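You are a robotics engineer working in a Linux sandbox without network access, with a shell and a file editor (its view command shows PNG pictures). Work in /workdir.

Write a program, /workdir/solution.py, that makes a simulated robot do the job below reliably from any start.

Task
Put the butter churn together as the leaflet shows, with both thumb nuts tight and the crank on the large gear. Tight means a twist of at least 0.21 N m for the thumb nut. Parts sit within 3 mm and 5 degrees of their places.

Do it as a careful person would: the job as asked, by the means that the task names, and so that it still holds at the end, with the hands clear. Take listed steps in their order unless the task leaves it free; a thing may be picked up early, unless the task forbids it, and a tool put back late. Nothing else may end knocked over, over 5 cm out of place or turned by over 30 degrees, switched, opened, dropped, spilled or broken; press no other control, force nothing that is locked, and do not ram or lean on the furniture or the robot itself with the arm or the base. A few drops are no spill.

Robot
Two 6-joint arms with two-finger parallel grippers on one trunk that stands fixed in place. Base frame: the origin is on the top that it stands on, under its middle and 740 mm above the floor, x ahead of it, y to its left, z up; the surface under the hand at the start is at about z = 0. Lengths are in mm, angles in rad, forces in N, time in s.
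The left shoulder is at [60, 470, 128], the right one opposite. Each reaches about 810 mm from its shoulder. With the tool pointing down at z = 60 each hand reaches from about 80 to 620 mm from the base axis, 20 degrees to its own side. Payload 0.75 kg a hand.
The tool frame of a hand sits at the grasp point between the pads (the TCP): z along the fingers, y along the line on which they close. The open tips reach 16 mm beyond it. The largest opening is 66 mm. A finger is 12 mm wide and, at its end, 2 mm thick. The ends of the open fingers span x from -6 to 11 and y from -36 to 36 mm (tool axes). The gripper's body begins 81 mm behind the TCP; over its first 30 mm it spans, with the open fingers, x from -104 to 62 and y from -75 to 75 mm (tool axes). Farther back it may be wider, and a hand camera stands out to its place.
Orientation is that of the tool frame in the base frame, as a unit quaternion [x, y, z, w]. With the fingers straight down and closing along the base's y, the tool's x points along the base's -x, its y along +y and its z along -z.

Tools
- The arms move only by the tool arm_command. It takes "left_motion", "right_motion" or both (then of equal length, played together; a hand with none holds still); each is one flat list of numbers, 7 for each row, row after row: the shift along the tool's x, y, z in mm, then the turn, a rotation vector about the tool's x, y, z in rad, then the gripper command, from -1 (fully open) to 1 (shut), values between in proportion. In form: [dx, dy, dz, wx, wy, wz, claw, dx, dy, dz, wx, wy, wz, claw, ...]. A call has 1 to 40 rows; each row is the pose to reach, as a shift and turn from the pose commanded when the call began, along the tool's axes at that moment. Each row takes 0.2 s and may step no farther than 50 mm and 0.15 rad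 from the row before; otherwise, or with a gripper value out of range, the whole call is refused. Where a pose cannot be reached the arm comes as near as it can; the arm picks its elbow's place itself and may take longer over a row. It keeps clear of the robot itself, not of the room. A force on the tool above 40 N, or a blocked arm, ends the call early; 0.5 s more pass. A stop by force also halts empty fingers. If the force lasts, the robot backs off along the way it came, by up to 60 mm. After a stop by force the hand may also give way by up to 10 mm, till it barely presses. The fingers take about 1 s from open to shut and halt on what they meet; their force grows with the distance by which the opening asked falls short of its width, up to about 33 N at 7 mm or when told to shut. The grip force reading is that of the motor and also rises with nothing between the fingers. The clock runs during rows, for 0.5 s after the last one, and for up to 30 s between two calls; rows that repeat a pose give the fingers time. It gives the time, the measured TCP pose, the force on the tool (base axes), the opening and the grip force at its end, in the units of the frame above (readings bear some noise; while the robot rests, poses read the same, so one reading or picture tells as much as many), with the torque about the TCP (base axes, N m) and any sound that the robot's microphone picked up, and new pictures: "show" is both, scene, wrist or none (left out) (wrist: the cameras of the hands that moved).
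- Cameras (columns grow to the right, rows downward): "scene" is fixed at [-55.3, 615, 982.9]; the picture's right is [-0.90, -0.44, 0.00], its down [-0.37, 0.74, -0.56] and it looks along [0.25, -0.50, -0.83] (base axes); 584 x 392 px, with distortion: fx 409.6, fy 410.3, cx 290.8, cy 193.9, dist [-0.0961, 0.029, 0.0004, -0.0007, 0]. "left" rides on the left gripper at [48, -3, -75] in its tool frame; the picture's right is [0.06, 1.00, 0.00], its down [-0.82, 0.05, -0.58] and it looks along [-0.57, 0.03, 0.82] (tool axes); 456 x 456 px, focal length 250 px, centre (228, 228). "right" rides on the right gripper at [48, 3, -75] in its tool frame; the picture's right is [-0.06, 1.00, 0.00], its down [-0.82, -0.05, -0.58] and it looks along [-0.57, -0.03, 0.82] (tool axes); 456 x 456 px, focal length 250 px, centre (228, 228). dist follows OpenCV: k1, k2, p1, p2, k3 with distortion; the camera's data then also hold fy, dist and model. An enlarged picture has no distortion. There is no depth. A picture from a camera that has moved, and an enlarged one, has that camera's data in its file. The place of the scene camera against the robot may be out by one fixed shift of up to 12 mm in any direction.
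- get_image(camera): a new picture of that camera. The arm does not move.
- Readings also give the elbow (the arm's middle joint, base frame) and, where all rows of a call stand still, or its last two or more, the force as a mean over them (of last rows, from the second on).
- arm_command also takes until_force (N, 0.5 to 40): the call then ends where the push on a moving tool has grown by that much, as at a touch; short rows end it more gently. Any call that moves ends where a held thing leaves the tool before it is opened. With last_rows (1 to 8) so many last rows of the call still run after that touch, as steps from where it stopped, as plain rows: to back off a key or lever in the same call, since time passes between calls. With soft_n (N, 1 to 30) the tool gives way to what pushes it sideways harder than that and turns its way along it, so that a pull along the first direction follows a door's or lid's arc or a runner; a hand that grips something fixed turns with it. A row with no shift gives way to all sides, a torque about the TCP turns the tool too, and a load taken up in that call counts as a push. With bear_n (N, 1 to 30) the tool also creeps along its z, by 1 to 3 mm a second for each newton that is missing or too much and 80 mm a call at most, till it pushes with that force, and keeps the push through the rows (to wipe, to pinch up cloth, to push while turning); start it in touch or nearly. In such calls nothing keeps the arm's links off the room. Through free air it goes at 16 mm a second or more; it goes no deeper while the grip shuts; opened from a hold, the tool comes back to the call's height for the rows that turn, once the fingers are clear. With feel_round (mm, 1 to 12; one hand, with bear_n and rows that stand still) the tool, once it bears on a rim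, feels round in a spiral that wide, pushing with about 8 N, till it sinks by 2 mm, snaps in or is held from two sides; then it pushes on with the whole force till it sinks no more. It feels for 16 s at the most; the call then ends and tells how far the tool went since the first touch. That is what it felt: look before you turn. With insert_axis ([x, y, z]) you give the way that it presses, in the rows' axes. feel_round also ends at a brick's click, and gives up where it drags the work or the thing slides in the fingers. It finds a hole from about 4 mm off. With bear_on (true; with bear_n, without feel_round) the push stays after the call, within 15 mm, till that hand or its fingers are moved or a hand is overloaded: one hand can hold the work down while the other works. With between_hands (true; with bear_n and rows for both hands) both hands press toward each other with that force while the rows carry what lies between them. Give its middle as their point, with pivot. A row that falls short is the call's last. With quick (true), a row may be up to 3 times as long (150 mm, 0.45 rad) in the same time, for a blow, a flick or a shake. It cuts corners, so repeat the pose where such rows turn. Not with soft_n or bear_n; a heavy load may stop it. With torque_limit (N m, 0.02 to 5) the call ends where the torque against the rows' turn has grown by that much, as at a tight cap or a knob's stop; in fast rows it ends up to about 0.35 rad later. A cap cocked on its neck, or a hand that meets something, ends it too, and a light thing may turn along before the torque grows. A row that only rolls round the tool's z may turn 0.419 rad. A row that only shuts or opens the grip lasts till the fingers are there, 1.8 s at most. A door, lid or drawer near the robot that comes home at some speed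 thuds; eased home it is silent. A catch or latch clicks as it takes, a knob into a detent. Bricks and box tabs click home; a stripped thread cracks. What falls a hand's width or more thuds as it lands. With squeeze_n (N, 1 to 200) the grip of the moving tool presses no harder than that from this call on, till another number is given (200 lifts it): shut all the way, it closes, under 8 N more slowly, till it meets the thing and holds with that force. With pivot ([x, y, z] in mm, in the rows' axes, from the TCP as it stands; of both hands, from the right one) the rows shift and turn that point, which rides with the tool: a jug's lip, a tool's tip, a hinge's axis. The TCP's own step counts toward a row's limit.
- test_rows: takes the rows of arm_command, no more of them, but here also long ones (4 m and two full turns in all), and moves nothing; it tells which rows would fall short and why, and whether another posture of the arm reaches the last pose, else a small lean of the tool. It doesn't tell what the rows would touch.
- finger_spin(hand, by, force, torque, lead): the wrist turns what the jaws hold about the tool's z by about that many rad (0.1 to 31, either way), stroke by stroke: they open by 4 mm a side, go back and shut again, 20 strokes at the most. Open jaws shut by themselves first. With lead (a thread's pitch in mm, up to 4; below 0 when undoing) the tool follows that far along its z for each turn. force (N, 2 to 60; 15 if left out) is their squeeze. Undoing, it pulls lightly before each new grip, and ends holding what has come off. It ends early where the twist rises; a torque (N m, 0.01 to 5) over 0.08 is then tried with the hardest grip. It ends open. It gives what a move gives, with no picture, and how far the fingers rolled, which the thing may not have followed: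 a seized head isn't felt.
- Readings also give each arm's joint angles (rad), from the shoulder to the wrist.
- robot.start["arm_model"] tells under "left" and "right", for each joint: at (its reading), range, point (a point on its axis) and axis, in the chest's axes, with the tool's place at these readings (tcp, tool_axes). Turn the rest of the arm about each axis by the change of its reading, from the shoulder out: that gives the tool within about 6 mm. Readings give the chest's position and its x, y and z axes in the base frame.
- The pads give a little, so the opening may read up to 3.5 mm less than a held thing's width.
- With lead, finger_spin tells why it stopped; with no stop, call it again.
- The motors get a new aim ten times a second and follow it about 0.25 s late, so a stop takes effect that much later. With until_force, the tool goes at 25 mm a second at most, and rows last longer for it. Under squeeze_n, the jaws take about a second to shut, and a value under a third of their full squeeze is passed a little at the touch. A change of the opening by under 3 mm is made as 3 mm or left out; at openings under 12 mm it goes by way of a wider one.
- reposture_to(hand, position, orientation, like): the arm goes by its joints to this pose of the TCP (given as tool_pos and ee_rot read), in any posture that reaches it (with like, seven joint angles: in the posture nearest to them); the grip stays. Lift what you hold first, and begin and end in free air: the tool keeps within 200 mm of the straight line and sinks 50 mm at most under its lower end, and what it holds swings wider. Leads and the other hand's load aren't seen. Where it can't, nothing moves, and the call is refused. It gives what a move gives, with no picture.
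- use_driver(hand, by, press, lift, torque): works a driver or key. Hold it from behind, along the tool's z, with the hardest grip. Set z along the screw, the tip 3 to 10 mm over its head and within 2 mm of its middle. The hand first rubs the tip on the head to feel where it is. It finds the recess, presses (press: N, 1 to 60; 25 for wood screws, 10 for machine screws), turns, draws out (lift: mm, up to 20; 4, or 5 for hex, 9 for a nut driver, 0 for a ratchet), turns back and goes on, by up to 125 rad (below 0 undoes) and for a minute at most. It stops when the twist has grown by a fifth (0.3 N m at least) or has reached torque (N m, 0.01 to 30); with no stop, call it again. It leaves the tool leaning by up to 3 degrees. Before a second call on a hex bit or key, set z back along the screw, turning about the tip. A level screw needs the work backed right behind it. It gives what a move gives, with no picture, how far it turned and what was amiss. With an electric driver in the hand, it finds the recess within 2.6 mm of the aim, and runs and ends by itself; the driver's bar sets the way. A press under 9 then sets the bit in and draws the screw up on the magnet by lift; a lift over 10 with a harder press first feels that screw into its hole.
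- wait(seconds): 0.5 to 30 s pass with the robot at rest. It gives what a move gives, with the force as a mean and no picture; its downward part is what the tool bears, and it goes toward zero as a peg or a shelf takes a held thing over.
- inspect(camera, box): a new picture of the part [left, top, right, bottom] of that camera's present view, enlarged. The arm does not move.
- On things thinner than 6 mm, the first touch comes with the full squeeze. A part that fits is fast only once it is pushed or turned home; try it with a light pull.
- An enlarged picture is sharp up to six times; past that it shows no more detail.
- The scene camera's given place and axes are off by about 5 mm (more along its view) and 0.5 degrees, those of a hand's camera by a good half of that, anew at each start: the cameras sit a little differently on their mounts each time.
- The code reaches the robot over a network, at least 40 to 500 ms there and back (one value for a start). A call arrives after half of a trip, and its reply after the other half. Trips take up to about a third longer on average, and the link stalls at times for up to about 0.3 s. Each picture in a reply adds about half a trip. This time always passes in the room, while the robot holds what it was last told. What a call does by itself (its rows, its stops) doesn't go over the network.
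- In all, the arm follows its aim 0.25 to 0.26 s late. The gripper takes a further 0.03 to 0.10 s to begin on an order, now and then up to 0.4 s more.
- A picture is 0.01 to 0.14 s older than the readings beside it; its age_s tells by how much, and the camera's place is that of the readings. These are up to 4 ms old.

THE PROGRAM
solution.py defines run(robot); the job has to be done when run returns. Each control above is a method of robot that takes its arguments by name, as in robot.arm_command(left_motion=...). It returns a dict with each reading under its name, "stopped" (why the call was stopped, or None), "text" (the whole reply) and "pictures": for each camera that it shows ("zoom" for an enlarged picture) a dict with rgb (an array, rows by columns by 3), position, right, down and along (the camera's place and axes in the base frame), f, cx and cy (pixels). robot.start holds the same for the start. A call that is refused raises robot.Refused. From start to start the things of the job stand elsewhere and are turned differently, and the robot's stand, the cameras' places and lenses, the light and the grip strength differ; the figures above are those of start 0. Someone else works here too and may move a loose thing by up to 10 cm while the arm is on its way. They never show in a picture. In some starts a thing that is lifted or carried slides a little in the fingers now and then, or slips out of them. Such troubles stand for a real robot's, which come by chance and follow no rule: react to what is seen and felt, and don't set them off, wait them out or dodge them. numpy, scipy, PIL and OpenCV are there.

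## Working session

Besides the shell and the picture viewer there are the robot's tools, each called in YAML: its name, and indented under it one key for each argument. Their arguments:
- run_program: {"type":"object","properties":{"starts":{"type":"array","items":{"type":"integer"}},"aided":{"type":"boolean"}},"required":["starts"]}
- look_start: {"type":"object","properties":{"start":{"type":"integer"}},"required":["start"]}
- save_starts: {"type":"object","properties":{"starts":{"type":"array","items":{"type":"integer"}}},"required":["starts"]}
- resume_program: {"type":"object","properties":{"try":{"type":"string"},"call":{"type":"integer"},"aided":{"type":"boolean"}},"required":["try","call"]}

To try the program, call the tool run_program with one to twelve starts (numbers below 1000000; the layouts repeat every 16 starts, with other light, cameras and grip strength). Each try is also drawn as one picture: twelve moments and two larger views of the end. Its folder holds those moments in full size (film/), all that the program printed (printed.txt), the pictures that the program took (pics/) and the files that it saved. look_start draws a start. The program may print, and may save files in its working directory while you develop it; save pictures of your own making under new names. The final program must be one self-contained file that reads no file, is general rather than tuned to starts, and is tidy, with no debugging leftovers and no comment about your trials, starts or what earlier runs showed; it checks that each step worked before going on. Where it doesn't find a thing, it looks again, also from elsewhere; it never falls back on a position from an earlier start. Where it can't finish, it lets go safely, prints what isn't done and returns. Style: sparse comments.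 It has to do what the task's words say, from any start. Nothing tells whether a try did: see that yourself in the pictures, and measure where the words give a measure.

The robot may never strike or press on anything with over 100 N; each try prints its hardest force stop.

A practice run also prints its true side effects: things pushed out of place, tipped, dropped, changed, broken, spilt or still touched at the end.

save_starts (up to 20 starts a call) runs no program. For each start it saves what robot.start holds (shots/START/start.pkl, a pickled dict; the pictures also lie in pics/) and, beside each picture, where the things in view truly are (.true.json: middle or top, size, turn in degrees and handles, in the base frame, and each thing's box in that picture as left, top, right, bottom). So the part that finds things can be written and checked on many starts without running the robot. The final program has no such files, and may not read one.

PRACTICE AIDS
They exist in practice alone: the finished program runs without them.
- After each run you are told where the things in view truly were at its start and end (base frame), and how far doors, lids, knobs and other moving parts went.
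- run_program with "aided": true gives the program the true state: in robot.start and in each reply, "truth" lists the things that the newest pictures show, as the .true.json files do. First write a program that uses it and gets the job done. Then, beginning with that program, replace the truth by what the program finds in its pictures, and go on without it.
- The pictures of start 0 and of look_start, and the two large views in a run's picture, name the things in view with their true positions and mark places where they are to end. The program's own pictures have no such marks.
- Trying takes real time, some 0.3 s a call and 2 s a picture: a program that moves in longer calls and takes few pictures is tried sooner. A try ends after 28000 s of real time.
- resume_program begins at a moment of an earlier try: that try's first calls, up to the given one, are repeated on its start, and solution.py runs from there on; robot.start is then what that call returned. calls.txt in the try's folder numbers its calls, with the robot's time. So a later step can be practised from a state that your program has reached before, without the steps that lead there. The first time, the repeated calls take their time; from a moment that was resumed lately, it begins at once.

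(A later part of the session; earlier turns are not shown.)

```bash
cd /workdir; cat src/a_geometry.py src/b_belief.py
```

```text
"""Assemble the butter churn: jar, dasher, lid, thumb nuts, small gear, large gear, crank.

Lengths are in mm and angles in rad. Poses are 4x4 matrices; twists are (shift, turn).
"""
from copy import copy
from functools import partial
from itertools import islice, product, takewhile

import cv2
import numpy as np
from scipy.spatial import ConvexHull
from scipy.spatial.transform import Rotation

PI = np.pi
DEG = PI / 180
norm = np.linalg.norm
RNG = np.random.default_rng(0)


class Trouble(Exception):
    """A step did not work out, but may be tried again."""


class Halt(Exception):
    """The job cannot be finished."""


# ---------------------------------------------------------------- geometry

def turn(vector):
    return cv2.Rodrigues(np.array(vector, float))[0]


def turn_of(R):
    return Rotation.from_matrix(R).as_rotvec()


def rot_y(a):
    c, s = np.cos(a), np.sin(a)
    return np.array([[c, 0, s], [0, 1, 0], [-s, 0, c]])


def rot_z(a):
    c, s = np.cos(a), np.sin(a)
    return np.array([[c, -s, 0], [s, c, 0], [0, 0, 1]])


def pose(p=(0, 0, 0), R=None):
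    T = np.eye(4)
    T[:3, 3] = p
    if R is not None:
        T[:3, :3] = R
    return T


def flat(x, y, z, yaw=0.0):
    return pose((x, y, z), rot_z(yaw))


def inv(T):
    return pose(-T[:3, :3].T @ T[:3, 3], T[:3, :3].T)


def apply(T, points):
    return np.asarray(points, float) @ T[:3, :3].T + T[:3, 3]


def raised(T, dz):
    return pose((0, 0, dz)) @ T


def step(twist):
    return pose(twist[:3], turn(twist[3:]))


def step_of(T):
    return np.r_[T[:3, 3], turn_of(T[:3, :3])]


def adjoint(T):
    R = T[:3, :3]
    return np.block([[R, np.cross(T[:3, 3], R.T).T], [np.zeros((3, 3)), R]])


def yaw_of(T):
    return np.arctan2(T[1, 0] - T[0, 1], T[0, 0] + T[1, 1])


def tilt_of(T):
    return np.arccos(np.clip(T[2, 2], -1, 1))


def wrap(a, period=2 * PI):
    return (a + period / 2) % period - period / 2


def pointing(yaw, lean=0.0):
    """Fingers down with the camera looking toward yaw; lean swings the tips that way."""
    return rot_z(yaw) @ rot_y(PI - lean)


def spread(shift, height, tilt, yaw):
    """Standard deviations of a pose, the angles given in degrees."""
    return np.array([shift, shift, height, tilt * DEG, tilt * DEG, yaw * DEG])


# ---------------------------------------------------------------- shapes

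def line(a, b):
    """Rows of (point, tangent), about one for each mm."""
    a, b = np.array(a, float), np.array(b, float)
    n = max(1, round(norm(b - a)))
    t = (np.arange(n)[:, None] + 0.5) / n
    return np.hstack([a + t * (b - a), np.tile((b - a) / norm(b - a), (n, 1))])


def arc(x, y, z, r, start=0.0, end=2 * PI):
    n = round(r * (end - start))
    a = start + (end - start) * (np.arange(n) + 0.5) / n
    return np.c_[x + r * np.cos(a), y + r * np.sin(a), z + 0 * a, -np.sin(a), np.cos(a), 0 * a]


def outline(corners, z):
    return np.vstack([line((*corners[i - 1], z), (*corners[i], z)) for i in range(len(corners))])


def uprights(corners, low, high):
    return np.vstack([line((*c, low), (*c, high)) for c in corners])


def rect(hx, hy, x=0.0):
    return [(x - hx, -hy), (x + hx, -hy), (x + hx, hy), (x - hx, hy)]


def polygon(r, n=16, x=0.0, y=0.0):
    return [(x + r * np.cos(a), y + r * np.sin(a)) for a in np.arange(n) * 2 * PI / n]


def prism(corners, low, high):
    return np.array([(*c, z) for c in corners for z in (low, high)], float)


def rod(r, low, high, x=0.0, y=0.0):
    return prism(polygon(r, 16, x, y), low, high)


def planes(vertices):
    return np.unique(ConvexHull(vertices).equations.round(5), axis=0)


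def blocked(points, eye, solids, margin):
    """Which points are hidden from eye by convex solids, each grown by margin."""
    hidden = np.zeros(len(points), bool)
    for solid in solids:
        near = points @ solid[:, :3].T + solid[:, 3] - margin
        rate = solid[:, :3] @ eye + solid[:, 3] - margin - near
        t = -near / np.where(abs(rate) < 1e-9, 1e-9, rate)
        hidden |= np.where(rate < 0, t, 0).max(1).clip(0) < np.where(rate >= 0, t, 1).min(1).clip(None, 1)
    return hidden


class Shape:
    """Sharp edges, upright round rods (r, low, high, x, y), convex solids and spots by colour.

    par is the share of its edges that a picture has to bear out, and error how true to life they are.
    under holds the edges that show only from low down, lies the (tilt, spin) at which it rests when it has
    tipped over, and flips the poses in which it looks much the same upside down.
    """

    def __init__(self, edges, rods=(), solids=(), spots=None, period=2 * PI, contrast=6.0, bulk=None,
                 lookalikes=1, error=0.15, par=0.55, under=(), lies=(), flips=()):
        self.edges, self.rods, self.under = np.vstack(edges), rods, list(under)
        self.period, self.contrast, self.error, self.par = period, contrast, error, par
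        self.pitch, self.flips = period / lookalikes, list(flips)
        self.twins = [flat(0, 0, 0, k * self.pitch) for k in range(lookalikes)]
        self.spots = {colour: np.array(points, float) for colour, points in (spots or {}).items()}
        self.solids = [planes(s) for s in solids]
        self.bulk = bulk or list(solids)
        walls = [uprights(polygon(r, max(6, int(r / 2)), x, y), low, high)[::11, :3] for r, low, high, x, y in rods]
        self.points = np.vstack([self.edges[::4, :3], *self.bulk, *walls])
        self.height = self.points[:, 2].max()
        self.radius = norm(self.points[:, :2], axis=1).max()
        self.girth = abs(self.points[:, 1]).max()
        self.lies = [np.eye(4)] + [self.resting(rot_y(tilt * DEG) @ rot_z(spin * DEG)) for tilt, spin in lies]

    def resting(self, R):
        """The pose with rotation R in which the shape rests on the origin."""
        return pose(-np.r_[R[:2, 2] * self.height / 2, (self.points @ R[2]).min()], R)

    def contours(self, eye):
        found = [self.edges] + (self.under if eye[2] < 0.5 * np.hypot(eye[0], eye[1]) else [])
        for r, low, high, x, y in self.rods:
            away = np.hypot(eye[0] - x, eye[1] - y)
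            if away > 1.2 * r:
                angles = np.arctan2(eye[1] - y, eye[0] - x) + np.arccos(r / away) * np.array([1, -1])
                found.append(uprights([(x + r * np.cos(a), y + r * np.sin(a)) for a in angles], low, high))
        return np.vstack(found)


POST_X, SHOULDER_Z, STUD_Z = 85.1, 135.5, 164.0
BASE_Z, RECESS_Z, JAR_FLOOR, JAR_TOP = 23.0, 16.0, 6.0, 120.0
SPIGOT, LID_TOP, PIN_Y, PIN_TOP = 5.0, 17.0, 40.5, 35.0
TRAY_FLOOR, TRAY_HALF = 4.0, 124.8
DASHER_TOP, HUB_TOP, CRANK_HOLE = 145.0, 22.0, -25.5
SMALL_TEETH, LARGE_TEETH = 10, 22


def disc_spots(r, z, n=8):
    return [(*c, z) for c in polygon(r, n)]


def teeth(count, root, tip, top):
    """Edges, edges underneath and solids of a gear's teeth; one tooth lies along y."""
    flank = np.array([(root, -1.45), (tip - 2.6, -1.35), (tip, -0.4), (tip, 0.4), (tip - 2.6, 1.35), (root, 1.45)])
    edges, under, solids = [], [], []
    for a in PI / 2 + np.arange(count) * 2 * PI / count:
        c = flank @ rot_z(a)[:2, :2].T
        edges += [line((*c[i], top), (*c[i + 1], top)) for i in (0, 1, 3, 4)]
        under += [line((*c[i], 0), (*c[i + 1], 0)) for i in (0, 1, 3, 4)]
        edges.append(uprights(c[2:4], 1, top - 1))
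        solids.append(prism(c, 0, top))
    return edges, under, solids


def stand_shape():
    base, sides = rect(110, 68), (-POST_X, POST_X)
    return Shape(
        [outline(base, BASE_Z), outline(base, 0)[::2], uprights(base, 0, BASE_Z), arc(0, 0, BASE_Z, 53.4)]
        + [arc(x, 0, SHOULDER_Z, 7.5) for x in sides],
        [r for x in sides for r in ((7.5, BASE_Z + 12, SHOULDER_Z, x, 0), (4, SHOULDER_Z + 2, STUD_Z - 2, x, 0))],
        [prism(base, 0, BASE_Z)] + [s for x in sides for s in (rod(7.5, 0, SHOULDER_Z, x), rod(4, 0, STUD_Z, x))],
        {"brown": [(x, y, BASE_Z) for x in (-100, -65, 65, 100) for y in (-58, -30, 30, 58)]}, PI, par=0.6)


def tray_shape():
    h, c = TRAY_HALF, TRAY_HALF - 18
    edges = [line(*(np.array([(-c, h, 9.5), (c, h, 9.5)]) @ rot_z(k * PI / 2))) for k in range(4)]
    spots = [(x, y, TRAY_FLOOR) for x in np.linspace(-110, 110, 6) for y in np.linspace(-110, 110, 6)]
    rim = [outline(rect(r, r), 11)[::3, :3] for r in (h - 1, h - 4)]
    return Shape(edges, spots={"tray": spots}, period=PI / 2, bulk=rim, error=4.0)


def jar_shape():
    return Shape([arc(0, 0, JAR_TOP, 52), arc(0, 0, JAR_TOP, 48), arc(0, 0, 0.3, 51)],
                 [(52, 5, JAR_TOP - 2, 0, 0)], spots={"any": disc_spots(40, JAR_TOP)}, period=0, contrast=2.5,
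                 bulk=[rod(52.5, 0, JAR_TOP)], error=0.4)


def dasher_shape():
    end, blades = rect(3.75, 3.75), (rect(43.5, 2.4), rect(2.4, 43.5))
    edges, under = [outline(end, DASHER_TOP), uprights(end, 126, DASHER_TOP - 1), arc(0, 0, 124.5, 5.9)], []
    for k in range(4):
        for y in (-2.4, 2.4):
            ends = np.array([(9, y, 58.6), (37, y, 58.6), (43.3, y, 8), (43.3, y, 52)]) @ rot_z(k * PI / 2)
            edges += [line(*ends[:2]), line(*ends[2:])[::2]]
            under += [line(*ends[:2] * (1, 1, 0)), line(*ends[2:])[1::2]]
    return Shape(edges, [(5.9, 64, 123, 0, 0)],
                 [prism(end, 0, DASHER_TOP), rod(5.9, 0, 124.5)] + [prism(b, 0, 58.6) for b in blades],
                 {"wood": disc_spots(18, 58.6, 4) + disc_spots(32, 58.6, 4) + disc_spots(5.95, 80, 6)}, PI / 2,
                 under=under, lies=[(107, 45)])


def lid_shape():
    ears, joint = rect(102, 18), np.arcsin(18 / 56)
    edges = [arc(0, 0, LID_TOP, 6.4), arc(0, PIN_Y, PIN_TOP - 0.3, 3.7), uprights(ears, SPIGOT, LID_TOP)]
    for s in (-1, 1):
        edges.append(arc(s * POST_X, 0, LID_TOP, 5))
        for z, every in ((LID_TOP, 1), (SPIGOT, 2)):
            rim = [arc(0, 0, z, 56, s * PI / 2 - PI / 2 + joint, s * PI / 2 + PI / 2 - joint),
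                   line((s * 102, -18, z), (s * 102, 18, z))]
            rim += [line((s * 54, y, z), (s * 102, y, z)) for y in (-18, 18)]
            edges += [e[::every] for e in rim]
    return Shape(edges, [(4, LID_TOP + 1, PIN_TOP - 2, 0, PIN_Y)],
                 [rod(56, SPIGOT, LID_TOP), prism(ears, SPIGOT, LID_TOP), rod(4, SPIGOT, PIN_TOP, 0, PIN_Y),
                  rod(46, 0, SPIGOT)],
                 {"wood": disc_spots(25, LID_TOP) + disc_spots(49, LID_TOP, 10)
                  + [(x, y, LID_TOP) for x in (-96, -70, 70, 96) for y in (-12, 12)]}, lookalikes=2, par=0.7)


def nut_shape():
    rim = polygon(14, 12)
    under = [outline(rim, 4)[1::2], arc(0, 0, 0, 8)[::2]] + 2 * [arc(0, 0, 0, 4.25)]
    return Shape([outline(rim, 15), outline(rim, 4)[::2]] + 2 * [arc(0, 0, 15, 4.25)], [(13.8, 4.5, 14, 0, 0)],
                 [prism(rim, 4, 15), rod(8, 0, 4)], {"yellow": disc_spots(7, 15) + disc_spots(11.5, 15)}, PI / 6,
                 under=under, lies=[(90, 7.5), (180, 0)], flips=[pose((0, 0, 19), rot_y(PI))])


def small_gear_shape():
    edges, under, solids = teeth(SMALL_TEETH, 9.6, 15, 9.2)
    hole = outline(rect(4.45, 4.45), 19)
    return Shape(edges + [hole, hole, arc(0, 0, 18.5, 8.7)], [(8.8, 11, 18, 0, 0)],
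                 solids + [rod(8.7, 0, 18.5), rod(9.4, 0, 9.2)],
                 {"yellow": disc_spots(7.3, 19) + disc_spots(10, 9.3)}, PI,
                 bulk=[rod(15, 0, 9.2), rod(8.8, 0, 19)], lookalikes=SMALL_TEETH // 2,
                 under=under + 2 * [outline(rect(4.45, 4.45), 0)], lies=[(90, 0), (122, 0), (180, 0)])


def large_gear_shape():
    edges, under, solids = teeth(LARGE_TEETH, 25, 30, 9.2)
    end = rect(5.15, 5.15)
    square = [outline(end, 35.6), uprights(end, HUB_TOP + 1, 35)]
    return Shape(edges + 2 * square + [outline(end, HUB_TOP), arc(0, 0, HUB_TOP - 0.3, 9.4), arc(0, 0, 9.3, 9.5)],
                 [(9.5, 11, HUB_TOP - 1, 0, 0)],
                 solids + [rod(24.5, 0, 9.2), rod(9.4, 0, HUB_TOP - 0.3), prism(end, 0, 35.6)],
                 {"red": disc_spots(15, 9.3) + disc_spots(24, 9.3, 12)}, PI,
                 bulk=[rod(30, 0, 9.2), rod(9.5, 0, HUB_TOP), prism(end, 0, 36)], lookalikes=LARGE_TEETH // 2,
                 under=under + 2 * [arc(0, 0, 0, 4.5)], lies=[(90, 0), (132, 0)])


def crank_shape():
    bar, hole = rect(36.5, 11), rect(6.25, 6.25, CRANK_HOLE)
    return Shape([outline(bar, 11), outline(bar, 0)[::2], uprights(bar, 0, 11),
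                  outline(hole, 11), arc(25.6, 0, 42.3, 8.4)[::2]],
                 [(9, 13, 40, 25.6, 0)], [prism(bar, 0, 11), rod(8.3, 0, 42.3, 25.6), rod(9, 0, 40, 25.6)],
                 {"wood": [(x, y, 44) for x, y in polygon(4.5, 6, 25.6)],
                  "dark": [(x, y, 11) for x in (-34, -15, -5, 5) for y in (-7, 7)]},
                 under=[outline(bar, 0)[1::2], outline(hole, 0)], lies=[(92, 90), (92, -90), (92, 0), (149, 180)])


SHAPES = {"stand": stand_shape(), "tray": tray_shape(), "jar": jar_shape(), "dasher": dasher_shape(),
          "lid": lid_shape(), "nut": nut_shape(), "small gear": small_gear_shape(),
          "large gear": large_gear_shape(), "crank": crank_shape()}

# One finger, with y measured outward from its pad.
FINGER = np.array([(x, y, 16) for x in (-2.4, 7.4) for y in (0, 1.6)]
                  + [(x, y, -62) for x in (-29, 24) for y in (7, 36)], float)
KNUCKLE = prism([(-30, 3.3), (36, 3.3), (36, 60), (-30, 60)], -81, -54)
FINGER_EDGES = [((6.2, -0.1, 16), (-1.3, -0.1, 16)), ((-2.45, 0.2, 13), (-16.23, 4.05, -25)),
                ((9.2, 2.7, 13), (12.73, 10.9, -5))]
PALM = [prism(rect(83, 75, -21), -190, -81), prism(rect(24, 26, 50), -105, -68)]


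def both_fingers(points, opening):
    return [(np.array(points, float) + (0, opening / 2, 0)) * (1, s, 1) for s in (1, -1)]


def finger_shape(opening):
    edges = [line(*ends) for edge in FINGER_EDGES for ends in both_fingers(edge, opening)]
    return Shape(edges)


def hand_solids(opening, stroke=0.0):
    """The fingers, with the space they sweep in closing by stroke, then the knuckles and the palm."""
    swept = np.vstack([FINGER, FINGER - (0, stroke / 2, 0)])
    return both_fingers(swept, opening) + both_fingers(KNUCKLE * (1, 0.72, 1), opening) + PALM


# ---------------------------------------------------------------- what is known, and how well

class Belief:
    """One Kalman filter over the arms' errors, the camera mounts and the things' poses."""

    def __init__(self):
        self.cov = np.zeros((0, 0))
        self.members = []

    def add(self, member, size):
        n = len(self.cov)
        self.cov = np.pad(self.cov, (0, size))
        self.members.append(member)
        return slice(n, n + size)

    def reset(self, slot, sigma):
        self.cov[slot, :] = self.cov[:, slot] = 0
        self.cov[slot, slot] = np.diag(np.square(sigma))

    def relative(self, eye, frame):
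        """The pose of frame seen from eye, and how that changes with the state."""
        T = frame.world()
        return inv(eye.world()) @ T, adjoint(inv(T)) @ (frame.jacobian() - eye.jacobian())

    def update(self, eye, frame, seen, information):
        total = np.zeros(len(self.cov))
        for _ in range(5):
            T, J = self.relative(eye, frame)
            gain = self.cov @ J.T @ np.linalg.solve(np.eye(6) + information @ J @ self.cov @ J.T, information)
            change = gain @ (step_of(inv(T) @ seen) + J @ total) - total
            total += change
            for member in self.members:
                member.shift(change[member.slot])
            if abs(change).max() < 0.01:
                break
        cov = self.cov - gain @ J @ self.cov
        self.cov = (cov + cov.T) / 2


class Frame:
    """A pose that rides on a parent frame, or stands in the base frame."""

    def __init__(self, belief, parent=None, local=np.eye(4), sigma=np.zeros(6)):
        self.belief, self.slot = belief, belief.add(self, 6)
        self.put(parent, local, sigma)

    def put(self, parent, local, sigma):
        self.parent, self.local = parent, local.copy()
        self.belief.reset(self.slot, sigma)

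    def loosen(self, sigma, about=np.eye(4)):
        """Add doubt, given in the axes of a pose within this frame."""
        root = adjoint(about) * sigma
        self.belief.cov[self.slot, self.slot] += root @ root.T

    def shift(self, change):
        self.local = self.local @ step(change)

    def world(self):
        return self.parent.world() @ self.local if self.parent else self.local

    def jacobian(self):
        J = self.parent.jacobian() if self.parent else np.zeros((6, len(self.belief.cov)))
        J[:, self.slot] += adjoint(self.world())
        return J


class Thing(Frame):
    def __init__(self, belief, kind):
        super().__init__(belief)
        self.kind, self.shape = kind, SHAPES[kind]
        self.known = self.fitted = self.strayed = False

    def points(self):
        return apply(self.world(), self.shape.points)

    def forget(self):
        self.put(None, self.world(), np.zeros(6))
        self.known = self.fitted = False
        self.strayed = self.kind != "stand"

    def twins(self):
        """The changes of pose that hardly show."""
        return self.shape.twins + (self.shape.flips if self.strayed else [])

    def spin(self, T):
        """Change the pose by T, keeping the doubt as it is; gives T."""
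        cov = self.belief.cov
        self.local = self.local @ T
        cov[self.slot, :] = adjoint(inv(T)) @ cov[self.slot, :]
        cov[:, self.slot] = cov[:, self.slot] @ adjoint(inv(T)).T
        return T


class Linkage:
    """An arm's kinematics. Joints are mirrored on the left, so that both arms read alike."""

    def __init__(self, start, side):
        model = start["arm_model"][side]
        self.signs = np.array([-1, 1, 1, -1, 1, -1]) if side == "left" else np.ones(6)
        shoulder, elbow, wrist = (np.array(model["point"][i], float) for i in (1, 3, 5))
        self.shoulder = shoulder + np.round(start["chest position"])
        self.upper, self.fore = norm(elbow - shoulder), norm(wrist - elbow)
        self.hand = norm(model["tcp"] - wrist)
        upper, fore = elbow - shoulder, wrist - elbow
        self.crook = model["at"][3] - np.arctan2(np.cross(upper, fore) @ model["axis"][3], upper @ fore)
        self.limits = np.sort(self.joints(np.array(model["range"]).T).T, axis=1)

    def joints(self, readings):
        return np.asarray(readings, float)[..., [0, 1, 3, 4, 5, 6]] * self.signs

    def chain(self, q):
        """The tool's pose, and a point on each joint's axis with its direction."""
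        waist = rot_z(q[0])
        fore = waist @ rot_y(q[1] + q[2])
        roll = fore @ rot_z(q[3])
        R = roll @ rot_y(q[4]) @ rot_z(q[5])
        elbow = self.shoulder + self.upper * (waist @ rot_y(q[1] + self.crook))[:, 2]
        wrist = elbow + self.fore * fore[:, 2]
        points = np.array([self.shoulder, self.shoulder, elbow, wrist, wrist, wrist])
        axes = np.array([waist[:, 2], waist[:, 1], waist[:, 1], fore[:, 2], roll[:, 1], R[:, 2]])
        return pose(wrist + self.hand * R[:, 2], R), points, axes

    def forward(self, q):
        return self.chain(q)[0]

    def levers(self, q):
        """How hard the hand's weight pulls on each joint: its lever, in units of 400 mm."""
        _, points, axes = self.chain(q)
        return (np.cross(points[5] + 100 * axes[5] - points, (0, 0, -1 / 400)) * axes).sum(1)

    def stretch(self, T):
        """How much farther the wrist could go from the shoulder."""
        return self.upper + self.fore - norm(T[:3, 3] - self.hand * T[:3, 2] - self.shoulder)

    def inverse(self, T):
        w = T[:3, 3] - self.hand * T[:3, 2] - self.shoulder
        bend = np.arccos(np.clip((w @ w - self.upper ** 2 - self.fore ** 2) / (2 * self.upper * self.fore), -1, 1))
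        pitch = (np.arctan2(np.hypot(w[0], w[1]), w[2])
                 - np.arctan2(self.fore * np.sin(bend), self.upper + self.fore * np.cos(bend)))
        waist = np.arctan2(w[1], w[0])
        M = (rot_z(waist) @ rot_y(pitch + bend)).T @ T[:3, :3]
        return np.array([waist, pitch - self.crook, bend + self.crook, np.arctan2(M[1, 2], M[0, 2]),
                         np.arccos(np.clip(M[2, 2], -1, 1)), np.arctan2(M[2, 1], -M[2, 0])])

    def blend(self, T, readings):
        """The joints from a pose and from joint readings, both of which come rounded."""
        q = self.inverse(T)
        _, points, axes = self.chain(q)
        J = np.vstack([np.cross(axes, T[:3, 3] - points).T / 65, axes.T])
        return q + np.linalg.solve(J.T @ J + np.eye(6), (self.joints(readings) - q).clip(-0.01, 0.01))


class Tool:
    """The true tool frame: the readings, corrected by joint offsets, sag, a shift and passing slack."""

    SLACK = np.r_[[0.45] * 3, [0.1 * DEG] * 3]
    JITTER = np.r_[[0.08] * 3, [0.04 * DEG] * 3]

    def __init__(self, belief, linkage):
        self.belief, self.linkage, self.slot = belief, linkage, belief.add(self, 18)
        self.errors = np.zeros(18)
        self.q = None
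        belief.reset(self.slot, np.r_[np.array([1.5, 1.5, 2, 2.5, 2.5, 2.5, 0.3, 0.3, 0.3]) * DEG, 4, 4, 4, self.SLACK])

    def follow(self, q):
        if self.q is not None:
            slack, cov = slice(self.slot.stop - 6, self.slot.stop), self.belief.cov
            keep = np.exp(-norm(q - self.q) / 0.6)
            self.errors[12:] *= keep
            cov[slack, :] *= keep
            cov[:, slack] *= keep
            cov[slack, slack] += np.diag(self.SLACK ** 2 * (1 - keep ** 2) + self.JITTER ** 2)
        self.q = q

    def shift(self, change):
        self.errors += change

    def offsets(self, q):
        """The matrix that takes the first nine errors to joint offsets at q."""
        return np.c_[np.eye(6), np.diag(self.linkage.levers(q))[:, [1, 2, 4]]]

    def bent(self, q):
        return q + self.offsets(q) @ self.errors[:9]

    def forward(self, q):
        """Where the tool truly stands when the joints read q."""
        return pose(self.errors[9:12]) @ self.linkage.forward(self.bent(q)) @ step(self.errors[12:])

    def inverse(self, T):
        q = bent = self.linkage.inverse(pose(-self.errors[9:12]) @ T @ inv(step(self.errors[12:])))
        for _ in range(2):
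            q = bent - self.offsets(q) @ self.errors[:9]
        return q

    def world(self):
        return self.forward(self.q)

    def jacobian(self):
        _, points, axes = self.linkage.chain(self.bent(self.q))
        twists = np.vstack([np.cross(points + self.errors[9:12], axes).T, axes.T])
        J = np.zeros((6, len(self.belief.cov)))
        J[:, self.slot] = np.c_[twists @ self.offsets(self.q), np.eye(6)[:, :3], adjoint(self.world())]
        return J
```

```bash
cd /workdir; cat src/c_vision.py src/d_arm.py src/e_room.py
```

```text
# ---------------------------------------------------------------- pictures

class View:
    """One picture from a hand's camera."""

    def __init__(self, picture):
        self.rgb = np.asarray(picture["rgb"])
        self.f, self.centre = picture["f"], np.array([picture["cx"], picture["cy"]]) - 0.5
        self.size = np.array(self.rgb.shape[1::-1])
        self.smooth = cv2.GaussianBlur(self.rgb.astype(np.float32), (0, 0), 0.8)
        self.slopes = {}

    def pixels(self, points):
        return self.centre + self.f * points[..., :2] / points[..., 2:3].clip(1)

    def rays(self, uv):
        return np.c_[(uv - self.centre) / self.f, np.ones(len(uv))]

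    def at(self, image, uv):
        index = np.rint(uv.clip(0, self.size - 1)).astype(int)
        return image[index[..., 1], index[..., 0]]

    def inside(self, uv, border=3):
        return ((uv > border) & (uv < self.size - 1 - border)).all(-1)

    def project(self, T, edges):
        """Pixels, edge normals and pixels per mm along the edge."""
        points = apply(T, edges[:, :3])
        uv = self.pixels(points)
        along = (self.pixels(points + 0.1 * edges[:, 3:] @ T[:3, :3].T) - uv) * 10
        length = norm(along, axis=1) + 1e-9
        return uv, np.c_[-along[:, 1], along[:, 0]] / length[:, None], length * (points[:, 2] > 20)

    def project_all(self, R, p, edges):
        """Pixels and edge normals for many poses at once."""
        points = edges[:, :3] @ R.transpose(0, 2, 1) + p[:, None]
        uv = self.pixels(points)
        along = self.pixels(points + edges[:, 3:] @ R.transpose(0, 2, 1)) - uv
        return uv, along[..., ::-1] * (-1, 1) / (norm(along, axis=2, keepdims=True) + 1e-9)

    def support(self, uv, normals, blur, contrast):
        """From 0 to 1: how well the picture shows an edge across each normal."""
        if blur not in self.slopes:
            soft = cv2.GaussianBlur(self.rgb.astype(np.float32), (0, 0), blur)
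            gx, gy = (cv2.Sobel(soft, -1, *d) * blur / 8 for d in ((1, 0), (0, 1)))
            self.slopes[blur] = np.dstack([(gx * gx).sum(2), 2 * (gx * gy).sum(2), (gy * gy).sum(2)])
        xx, xy, yy = np.moveaxis(self.at(self.slopes[blur], uv), -1, 0)
        c, s = normals[..., 0], normals[..., 1]
        across = (xx * c * c + xy * c * s + yy * s * s).clip(0)
        sharp = (np.sqrt(across) - 1.5 * np.sqrt((xx + yy - across).clip(0))).clip(0)
        return sharp / (sharp + contrast) * self.inside(uv, 1)

    def nearest_edges(self, uv, normals, reach, contrast):
        """The offset along each normal to the likeliest edge, and its weight."""
        k = np.arange(-reach - 1, reach + 1.1, 0.5)
        profile = 0
        for aside in (-1, 0, 1):
            grid = (uv + aside * normals[:, ::-1] * (1, -1))[:, None] + k[:, None] * normals[:, None]
            grid = grid.astype(np.float32)
            profile = profile + cv2.remap(self.smooth, grid[..., 0], grid[..., 1], cv2.INTER_CUBIC,
                                          borderMode=cv2.BORDER_REPLICATE) / 3
        slope = norm(profile[:, 2:] - profile[:, :-2], axis=2)
        before, here, after, k = slope[:, :-2], slope[:, 1:-1], slope[:, 2:], k[2:-2]
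        merit = ((here > before) & (here >= after) & (here > 0.55 * contrast)) * np.sqrt(here)
        merit = merit * np.exp(-0.5 * (k / (0.6 * reach)) ** 2)
        at = np.arange(len(uv)), merit.argmax(1)
        a, b, c = before[at], here[at], after[at]
        offset = k[at[1]] + 0.25 * (a - c) / np.minimum(a - 2 * b + c, -1e-6)
        return offset.clip(-reach, reach), (merit[at] > 0) * np.minimum(b / (1.6 * contrast), 1)

    def white(self):
        """The colour of the table."""
        pixels = self.smooth[::4, ::4].reshape(-1, 3)
        bright = pixels.max(1)
        pale = (np.ptp(pixels, axis=1) < 0.2 * bright) & (bright > np.percentile(bright, 45))
        return np.median(pixels[pale], axis=0) if pale.sum() > 50 else np.full(3, 150.0)

    def colours(self, white):
        hue, saturation, value = cv2.split(cv2.cvtColor(self.smooth / np.float32(white), cv2.COLOR_RGB2HSV))
        hue = wrap(hue, 360)
        return {
            "red": (abs(hue) < 12) & (saturation > 0.4) & (value > 0.25),
            "brown": (hue > 4) & (hue < 33) & (saturation > 0.17) & (saturation < 0.7) & (value > 0.2) & (value < 1.05),
            "wood": (hue > 22) & (hue < 44) & (saturation > 0.3) & (saturation < 0.8) & (value > 0.4),
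            "yellow": (hue > 32) & (hue < 68) & (saturation > np.where(hue > 44, 0.3, 0.6)) & (value > 0.25),
            "tray": ((abs(hue) > 150) & (saturation > 0.2)) | ((saturation < 0.16) & (value > 0.35) & (value < 0.85)),
            "dark": (saturation < 0.3) & (value < 0.6),
            "any": value > 0.3,
        }


class Match:
    """A shape fitted to the edges in one picture. Poses are in the camera's frame."""

    def __init__(self, view, shape, T, cov, screens):
        self.view, self.shape, self.screens = view, shape, screens
        self.T = self.guess = T
        self.cov = cov + np.diag(spread(0.05, 0.05, 0.02, 0.02) ** 2)
        self.information = np.zeros((6, 6))
        self.quality = self.crown = 0.0
        self.choose_edges()

    def unhidden(self, points):
        free = ~blocked(points, inv(self.T)[:3, 3], self.shape.solids, -0.15)
        for T, solids, margin in self.screens:
            if free.any():
                free[free] = ~blocked(apply(inv(T) @ self.T, points[free]), inv(T)[:3, 3], solids, margin)
        return free

    def choose_edges(self):
        edges = self.shape.contours(inv(self.T)[:3, 3])
        uv, _, length = self.view.project(self.T, edges)
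        length = length * self.view.inside(uv)
        spacing = max(2.5, length.sum() / 700)
        edges = edges[np.arange(len(edges)) * 0.618034 % 1 < length / spacing]
        self.edges = edges[self.unhidden(edges[:, :3])]

    def shown(self):
        """The share of the shape's near side that the picture shows."""
        eye = inv(self.T)[:3, 3]
        points = self.shape.contours(eye)[::5, :3]
        points = points[~blocked(points, eye, self.shape.solids, -0.15)]
        return (self.view.inside(self.view.pixels(apply(self.T, points))) & self.unhidden(points)).mean()

    def rates(self, normals):
        """How far each edge moves along its normal, in pixels, with a twist of the shape."""
        p = apply(self.T, self.edges[:, :3])
        g = np.c_[normals, -(normals * p[:, :2]).sum(1) / p[:, 2]] * self.view.f / p[:, 2:] @ self.T[:3, :3]
        return np.c_[g, np.cross(self.edges[:, :3], g)]

    def doubt(self):
        J = self.rates(self.view.project(self.T, self.edges)[1])
        return np.sqrt(np.percentile(((J @ self.cov) * J).sum(1), 85))

    def search(self, tries=1200):
        """Try random poses within the doubt, from coarse to fine."""
        doubt, root = self.doubt(), np.linalg.cholesky(self.cov)
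        edges = self.edges[::max(1, len(self.edges) // 110)]
        best, scale = np.zeros(6), 1.3
        while scale * doubt > 0.7:
            blur = 2 ** np.clip(round(np.log2(scale * doubt / 5)), 0, 3)
            draws = best + scale * RNG.standard_normal((tries, 6)) * (np.arange(tries) > 0)[:, None]
            twists = draws @ root.T
            R = self.guess[:3, :3] @ Rotation.from_rotvec(twists[:, 3:]).as_matrix()
            uv, normals = self.view.project_all(R, apply(self.guess, twists[:, :3]), edges)
            score = self.view.support(uv, normals, 1.1 * blur, self.shape.contrast).mean(1)
            k = (score - 0.002 * (draws ** 2).sum(1)).argmax()
            best, scale, tries = draws[k], scale * 0.42, max(tries // 2, 150)
            self.T = self.guess @ step(twists[k])

    def refine(self):
        grain = max(1.0, 0.3 * self.view.f / norm(self.T[:3, 3]))
        for i, reach in enumerate(np.array([4, 3, 2.5, 2, 2]) * grain):
            if i in (0, 2):
                self.choose_edges()
            if len(self.edges) < 12:
                return
            uv, normals, _ = self.view.project(self.T, self.edges)
            offset, strength = self.view.nearest_edges(uv, normals, reach, self.shape.contrast)
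            J, moved = self.rates(normals), np.zeros(6)
            for _ in range(3):
                weight = strength / (1 + ((offset - J @ moved) / (0.35 * reach)) ** 2) ** 2 / (0.8 * grain) ** 2
                H = J.T @ (weight[:, None] * J)
                so_far = step_of(inv(self.guess) @ self.T)
                pull = J.T @ (weight * offset)
                moved = np.linalg.solve(np.eye(6) + self.cov @ H, self.cov @ pull - so_far)
            self.T = self.T @ step(moved)
        hit = (strength > 0) & (abs(offset - J @ moved) < 0.9 * grain)
        self.quality = hit.mean()
        upper = (self.edges[:, 2] > self.shape.height / 2) == (inv(self.T)[2, 3] > 0)
        self.crown = self.view.support(uv, normals, 1.1, self.shape.contrast) @ upper / (upper.sum() + 1)
        self.seen = self.T @ step(np.linalg.solve(H + np.diag(spread(2, 2, 4, 4) ** -2), pull - H @ moved))
        self.weigh(H / (weight.sum() + 1e-9))

    def weigh(self, H):
        """Edges err together: they count as a dozen readings, and tell the distance poorly."""
        points = apply(self.T, self.edges[:, :3])
        middle = points.mean(0)
        size = norm(middle) / self.view.f
        error = self.shape.error + 0.2 * size
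        H = H * 12 * self.quality ** 2 * (size / error) ** 2
        sight = np.r_[middle @ self.T[:3, :3], 0, 0, 0] * 0.6 * error / norm(points.std(0))
        self.information = np.linalg.solve(np.eye(6) + H @ np.outer(sight, sight), H)

    def merit(self):
        moved = step_of(inv(self.guess) @ self.T)
        return self.quality - 0.003 * moved @ np.linalg.solve(self.cov, moved)

    def run(self, tries=1200):
        """The best of a fit from the guess and of up to three from a search."""
        fits = [self]
        for k in range(4 if len(self.edges) >= 12 else 0):
            fits.append(copy(self))
            if k:
                fits[-1].search(tries)
            fits[-1].refine()
            if k and not 0.4 < max(fit.quality for fit in fits) < 0.85:
                break
        return max(fits, key=Match.merit)


# ---------------------------------------------------------------- moving an arm

def camera_mount(side):
    s = 1 if side == "left" else -1
    right, along = np.array([0.06 * s, 0.9982, 0]), np.array([-0.5738, 0.0346 * s, 0.8183])
    axes = Rotation.from_matrix(np.c_[right, np.cross(along, right), along]).as_matrix()
    return pose((47.5, -3 * s, -75.7), axes)


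class Arm:
    """Moves are given in joint readings; the commands allow for each joint's sag and play."""

    PLAY, LOADED_PLAY = np.array([(2.7, 3.2, 4.5, 2.2, 3.2, 2.2), (0, 8.3, 0, 0, 0, 0)]) / 1000
    DROOP = np.array([0, 18, 8, 35, 18, 0]) / 1000
    WIDEST = 66.0

    def __init__(self, robot, belief, side):
        self.robot, self.side = robot, side
        self.linkage = Linkage(robot.start, side)
        self.tool = Tool(belief, self.linkage)
        self.camera = Frame(belief, self.tool, camera_mount(side), spread(3, 3, 0.4, 0.4))
        self.read(robot.start)
        self.command, self.sag, self.friction = self.tool.q, np.zeros(6), np.ones(6)
        self.opening, self.held, self.adrift, self.easy_bend = self.WIDEST, None, True, 0.0

    def read(self, reply):
        T = pose(reply[self.side + "_tool_pos"], Rotation.from_quat(reply[self.side + "_ee_rot"]).as_matrix())
        self.tool.follow(self.linkage.blend(T, reply[self.side + "_joint angles"]))
        self.width = reply[self.side + "_grip_width"]
        self.reply = reply

    def strain(self, q):
        """Small in an easy posture, infinite near a joint's end or a singular posture."""
        bend = q[2] - self.linkage.crook
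        spare = min((q - self.linkage.limits[:, 0]).min(), (self.linkage.limits[:, 1] - q).min(),
                    bend - 0.15, q[4] - 0.3, 1.6 - abs(q[3]), 1.9 - abs(q[0]))
        return np.inf if spare < 0.07 else 0.25 / spare + 0.1 * q[5] ** 2 + 20 * max(self.easy_bend - bend, 0)

    def play(self, rows, goal, **options):
        """Play rows that end at the commanded joints goal; tells whether they ran to their end."""
        motion = np.c_[rows, np.full(len(rows), 1 - 2 * self.opening / self.WIDEST)].ravel().tolist()
        self.read(self.robot.arm_command(**{self.side + "_motion": motion}, **options))
        ran = not self.reply["stopped"] and "out of reach" not in self.reply["text"]
        if not ran:
            self.sag, self.adrift = -self.DROOP * self.linkage.levers(self.tool.q), True
        if "force" in (self.reply["stopped"] or "") and self.tool.q[2] - self.linkage.crook < 0.7:
            self.easy_bend = 0.8
        self.command = goal if ran else self.tool.q + self.sag
        return ran

    def send(self, commands, **options):
        for first in range(0, len(commands), 40):
            batch, back = commands[first:first + 40], inv(self.linkage.forward(self.command))
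            if not self.play([step_of(back @ self.linkage.forward(q)) for q in batch], batch[-1], **options):
                raise Trouble("the %s arm was stopped: %s" % (self.side, self.reply["stopped"] or "out of reach"))

    def roll(self, angle, rate, **options):
        """Turn the last joint alone to angle, by rate a row; tells whether it got there."""
        marks = np.linspace(self.command[5], angle, 2 + int(abs(angle - self.command[5]) / rate))[1:]
        for batch in np.array_split(marks, 1 + len(marks) // 40):
            rows = [(0, 0, 0, 0, 0, mark - self.command[5]) for mark in batch]
            if not self.play(rows, np.r_[self.command[:5], batch[-1]], **options):
                return False
        return True

    def twist(self):
        """The torque that resists a roll, in N m."""
        return -self.tool.world()[:3, 2] @ self.reply[self.side + "_torque"]

    def follow(self, path, pace=28.0, learn=True):
        """Go along a path of joint readings, easing in and out. pace is in mm a row."""
        path = np.array([self.tool.q, *path])
        if path[:, 2].min() < min(self.linkage.crook + 0.12, path[0, 2]):
            raise Trouble("the %s arm does not reach so far" % self.side)
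        poses = [self.linkage.forward(q) for q in path]
        steps = np.array([step_of(inv(a) @ b) for a, b in zip(poses, poses[1:])])
        # A quick elbow in a stretched arm would read as a great force.
        turns = np.maximum(norm(steps[:, 3:], axis=1), abs(np.diff(path[:, 2])))
        lengths = np.maximum(norm(steps[:, :3], axis=1), 300 * turns + 1e-6)
        along = np.r_[0, np.cumsum(lengths)]
        count = int(along[-1] / pace) + (1 if along[-1] < 4 else 3)
        speed = np.minimum(np.minimum(np.arange(count) + 1, count - np.arange(count)), 3)
        marks = along[-1] * np.cumsum(speed) / speed.sum()
        path = np.array([np.interp(marks, along, joint) for joint in path.T]).T
        stands, levers, commands = self.tool.q, self.linkage.levers(self.tool.q), []
        play = self.friction * (self.PLAY + self.LOADED_PLAY * abs(self.linkage.levers(path[-1])))
        side = before = ((self.command - stands - self.sag) / play).clip(-0.5, 0.5)
        for q in path:
            moving = abs(q - stands) > 0.0007
            side = np.where(moving, np.sign(q - stands), side)
            stands = np.where(moving, q, stands)
            sag = self.sag - self.DROOP * (self.linkage.levers(q) - levers)
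            commands.append(q + sag + side * play)
        self.send(self.gentle(commands + commands[-1:]))
        self.sag, miss = sag, (path[-1] - self.tool.q).clip(-0.02, 0.02)
        if learn and along[-1] > 40:
            self.sag += 0.7 * miss
            self.friction += 0.3 * (1 - self.friction)
        elif learn:
            self.sag += 0.3 * miss
            self.friction = (self.friction * (1 + 0.25 * miss * side * (side * before < 0) / play)).clip(0.4, 1.5)

    def gentle(self, commands):
        """Put in rows wherever one step would be too long."""
        rows = []
        for a, b in zip([self.command] + commands, commands):
            t = step_of(inv(self.linkage.forward(a)) @ self.linkage.forward(b))
            rows += list(np.linspace(a, b, 2 + int(max(norm(t[:3]) / 42, norm(t[3:]) / 0.125)))[1:])
        return rows

    def line_to(self, T):
        here = self.tool.world()
        shift, swing = T[:3, 3] - here[:3, 3], turn_of(T[:3, :3] @ here[:3, :3].T)
        shares = np.linspace(0, 1, 2 + int(norm(shift) / 10 + norm(swing) / 0.1))[1:]
        return [self.tool.inverse(pose(here[:3, 3] + s * shift, turn(s * swing) @ here[:3, :3])) for s in shares]

    def straight(self, T, pace=12.0, learn=True):
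        self.follow(self.line_to(T), pace, learn)

    def rise(self, height, pace=12.0):
        """Go straight up by height, or as far as the arm reaches."""
        path = list(takewhile(lambda q: self.strain(q) < np.inf, self.line_to(raised(self.tool.world(), height))))
        if path:
            self.follow(path, pace)

    def travel(self, stops, pace):
        for q in stops:
            count = int(abs(q - self.tool.q).max() / 0.05)
            if count or q is stops[-1]:
                self.follow(np.linspace(self.tool.q, q, count + 2)[1:], pace)

    def settle(self, T, within=1.0, tries=5):
        for _ in range(tries):
            error = step_of(inv(self.tool.world()) @ T)
            if norm(error[:3]) < within and norm(error[3:]) < within / 80:
                break
            self.straight(T)

    def zero(self):
        """Have the commanded pose set outright, since rows only tell how it changes."""
        T = self.linkage.forward(self.command)
        self.read(self.robot.reposture_to(hand=self.side, position=T[:3, 3].tolist(),
                                          orientation=Rotation.from_matrix(T[:3, :3]).as_quat().tolist(),
                                          like=list(self.reply[self.side + "_joint angles"])))
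        self.adrift = False

    def relax(self):
        """Command the pose where the arm stands, so that it pushes on nothing."""
        self.send(self.gentle([self.tool.q + self.sag]))

    def grip(self, opening, **options):
        self.opening = opening
        self.send([self.command] * 3, **options)


# ---------------------------------------------------------------- keeping clear

def padded(solids):
    """The planes of convex solids as one array."""
    faces = [planes(s) for s in solids]
    return np.array([np.resize(f, (max(map(len, faces)), 4)) for f in faces])


class Room:
    """The gap between one arm, with what it carries, and everything else."""

    LINK_RADIUS, BODY_MARGIN, FAR = 48.0, 7.0, 40.0
    SPANS = np.array([500, 500, 350, 200, 200, 130])

    def __init__(self, arm, things, opening, load=None, grasp=None, stroke=0.0):
        self.arm, self.load = arm, load
        others = [t.points() for t in things if t.known and t is not load]
        self.points = np.vstack(others + [np.zeros((0, 3))])
        x, y, _ = arm.linkage.shoulder
        columns = [(x, side * y, z, r) for side in (1, -1) for z, r in ((25, 105), (70, 70), (120, 70), (170, 70))]
        columns += [(0, 0, z, 60) for z in range(20, 500, 40)]
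        self.fixed = np.vstack([arc(*c)[::12, :3] for c in columns])
        self.floor = max([t.shape.height + 15 for t in things if not t.known], default=0)
        # The leaflet leans back just beyond the work.
        self.back = max(self.points[:, 0].max(initial=0), 450)
        solids = hand_solids(opening, stroke) + ([apply(grasp, s) for s in load.shape.bulk] if load else [])
        self.corners, self.faces = np.vstack(solids), padded(solids)
        self.faces[2:6, :, 3] -= self.BODY_MARGIN
        self.skirt = np.hstack([np.full(len(s), self.BODY_MARGIN * (2 <= k < 6)) for k, s in enumerate(solids)])

    def gap(self, q):
        T = self.arm.tool.forward(q)
        corners = apply(T, self.corners)
        gaps = [self.FAR, (corners[:, 2] - self.skirt).min() - self.floor,
                (self.back + 0.45 * corners[:, 2] - corners[:, 0]).min()]
        points = np.vstack([self.points, self.fixed])
        points = points[((points > corners.min(0) - self.FAR) & (points < corners.max(0) + self.FAR)).all(1)]
        if len(points):
            gaps.append((self.faces[..., :3] @ apply(inv(T), points).T + self.faces[..., 3:]).max(1).min())
        joints = self.arm.linkage.chain(self.arm.tool.bent(q))[1]
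        tall = self.points[self.points[:, 2] > 60]
        for a, b in ((joints[1], joints[2]), (joints[2], joints[3])):
            if len(tall):
                share = ((tall - a) @ (b - a) / norm(b - a) ** 2).clip(0, 1)
                gaps.append(norm(tall - a - share[:, None] * (b - a), axis=1).min() - self.LINK_RADIUS)
        return min(gaps)

    def cost(self, T, least=1.0):
        """How awkward a pose is; infinite where it cannot be had."""
        q = self.arm.tool.inverse(T)
        strain = self.arm.strain(q)
        if strain == np.inf:
            return strain
        gap = self.gap(q)
        return np.inf if gap < least else strain + 3 / (gap - least + 1)

    def passable(self, start, goal, margin):
        """A test for the postures on a way: they are to keep the margin, which tapers off toward both ends."""
        ends = [(self.arm.tool.forward(q), min(0.8 * self.gap(q), self.gap(q)) - 0.5) for q in (start, goal)]

        def test(q):
            T = self.arm.tool.forward(q)
            room = [gap + 0.3 * np.hypot(*(T - end)[:2, 3]) + 4 * norm(T[:3, :3] - end[:3, :3]) for end, gap in ends]
            return self.gap(q) >= min(margin, *room)
        return test

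    def between(self, *stops):
        """Postures about 10 mm apart along a way."""
        for a, b in zip(stops, stops[1:]):
            yield from np.linspace(a, b, 2 + int(norm((b - a) * self.SPANS) / 10))[1:]

    def lifted(self, q, height):
        """The posture above q, drawn in toward the shoulder as far as that height asks."""
        T = self.arm.tool.forward(q)
        T[2, 3] = max(T[2, 3], height)
        inward = np.r_[(self.arm.linkage.shoulder - T[:3, 3])[:2], 0]
        for share in np.arange(0, 0.6, 0.02):
            above = self.arm.tool.inverse(pose(share * inward) @ T)
            if self.arm.strain(above) < np.inf:
                return above
        return q

    def detours(self, start, goal):
        """Lists of stops, the lowest first; a load goes round things rather than over them."""
        begin, end = (self.arm.tool.forward(q) for q in (start, goal))
        low = min(begin[2, 3], end[2, 3])
        asides = polygon(120, 24) + polygon(180, 24) if self.load and end[2, 3] - low < 80 else []
        asides.sort(key=lambda aside: norm((end - begin)[:2, 3] + aside) + norm(aside))
        middles = [self.arm.tool.inverse(pose((*aside, 0)) @ end) for aside in asides[:32]]
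        for rise in (0, 25, 50, 80, 110, 150, 190, 230, 280, 340):
            yield [self.lifted(start, low + rise), self.lifted(goal, low + rise)]
            for middle in middles if 0 < rise <= 50 else []:
                if self.arm.strain(middle) < np.inf:
                    yield [self.lifted(q, low + rise) for q in (start, middle, goal)]

    def explore(self, start, goal, passable):
        """Stops found by growing two trees of random steps till they meet, or None."""
        trees = [[[start]], [[goal]]]
        ceiling = 60 + max(280, *(self.arm.linkage.forward(q)[2, 3] for q in (start, goal)))

        def free(q):
            T, easy = self.arm.linkage.forward(q), self.arm.strain(q) < np.inf or abs(q - start).max() < 0.15
            return easy and T[2, 2] < -0.4 and T[2, 3] < ceiling and passable(q)
        for k in range(2500):
            aim, ways = start + RNG.uniform(-0.1, 1.1, 6) * (goal - start) + RNG.normal(0, 0.4, 6), {}
            for side, length in ((k % 2, 10), (1 - k % 2, None)):
                tips = np.array([way[-1] for way in trees[side]])
                ways[side] = trees[side][norm((tips - aim) * self.SPANS, axis=1).argmin()]
                steps = list(takewhile(free, islice(self.between(ways[side][-1], aim), length)))
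                if not steps:
                    break
                aim, ways[side] = steps[-1], ways[side] + steps[-1:]
                trees[side].append(ways[side])
            if len(ways) == 2 and np.allclose(ways[0][-1], ways[1][-1]):
                return self.shorten(ways[0] + ways[1][-2::-1], free)
        return None

    def shorten(self, stops, free):
        """The stops after the first, without those that can be passed by."""
        for k in range(len(stops) - 1, 0, -1):
            if k == 1 or all(map(free, self.between(stops[0], stops[k]))):
                return [stops[k]] + self.shorten(stops[k:], free)
        return []

    def route(self, goal):
        start = self.arm.tool.q
        tests = [self.passable(start, goal, margin) for margin in (22, 12, 8)]
        for test, stops in product(tests[:2], self.detours(start, goal)):
            if all(map(test, self.between(start, *stops, goal))):
                return [*stops, goal]
        for test in tests:
            stops = self.explore(start, goal, test)
            if stops:
                return stops
        raise Trouble("the %s arm has no clear way" % self.arm.side)
```

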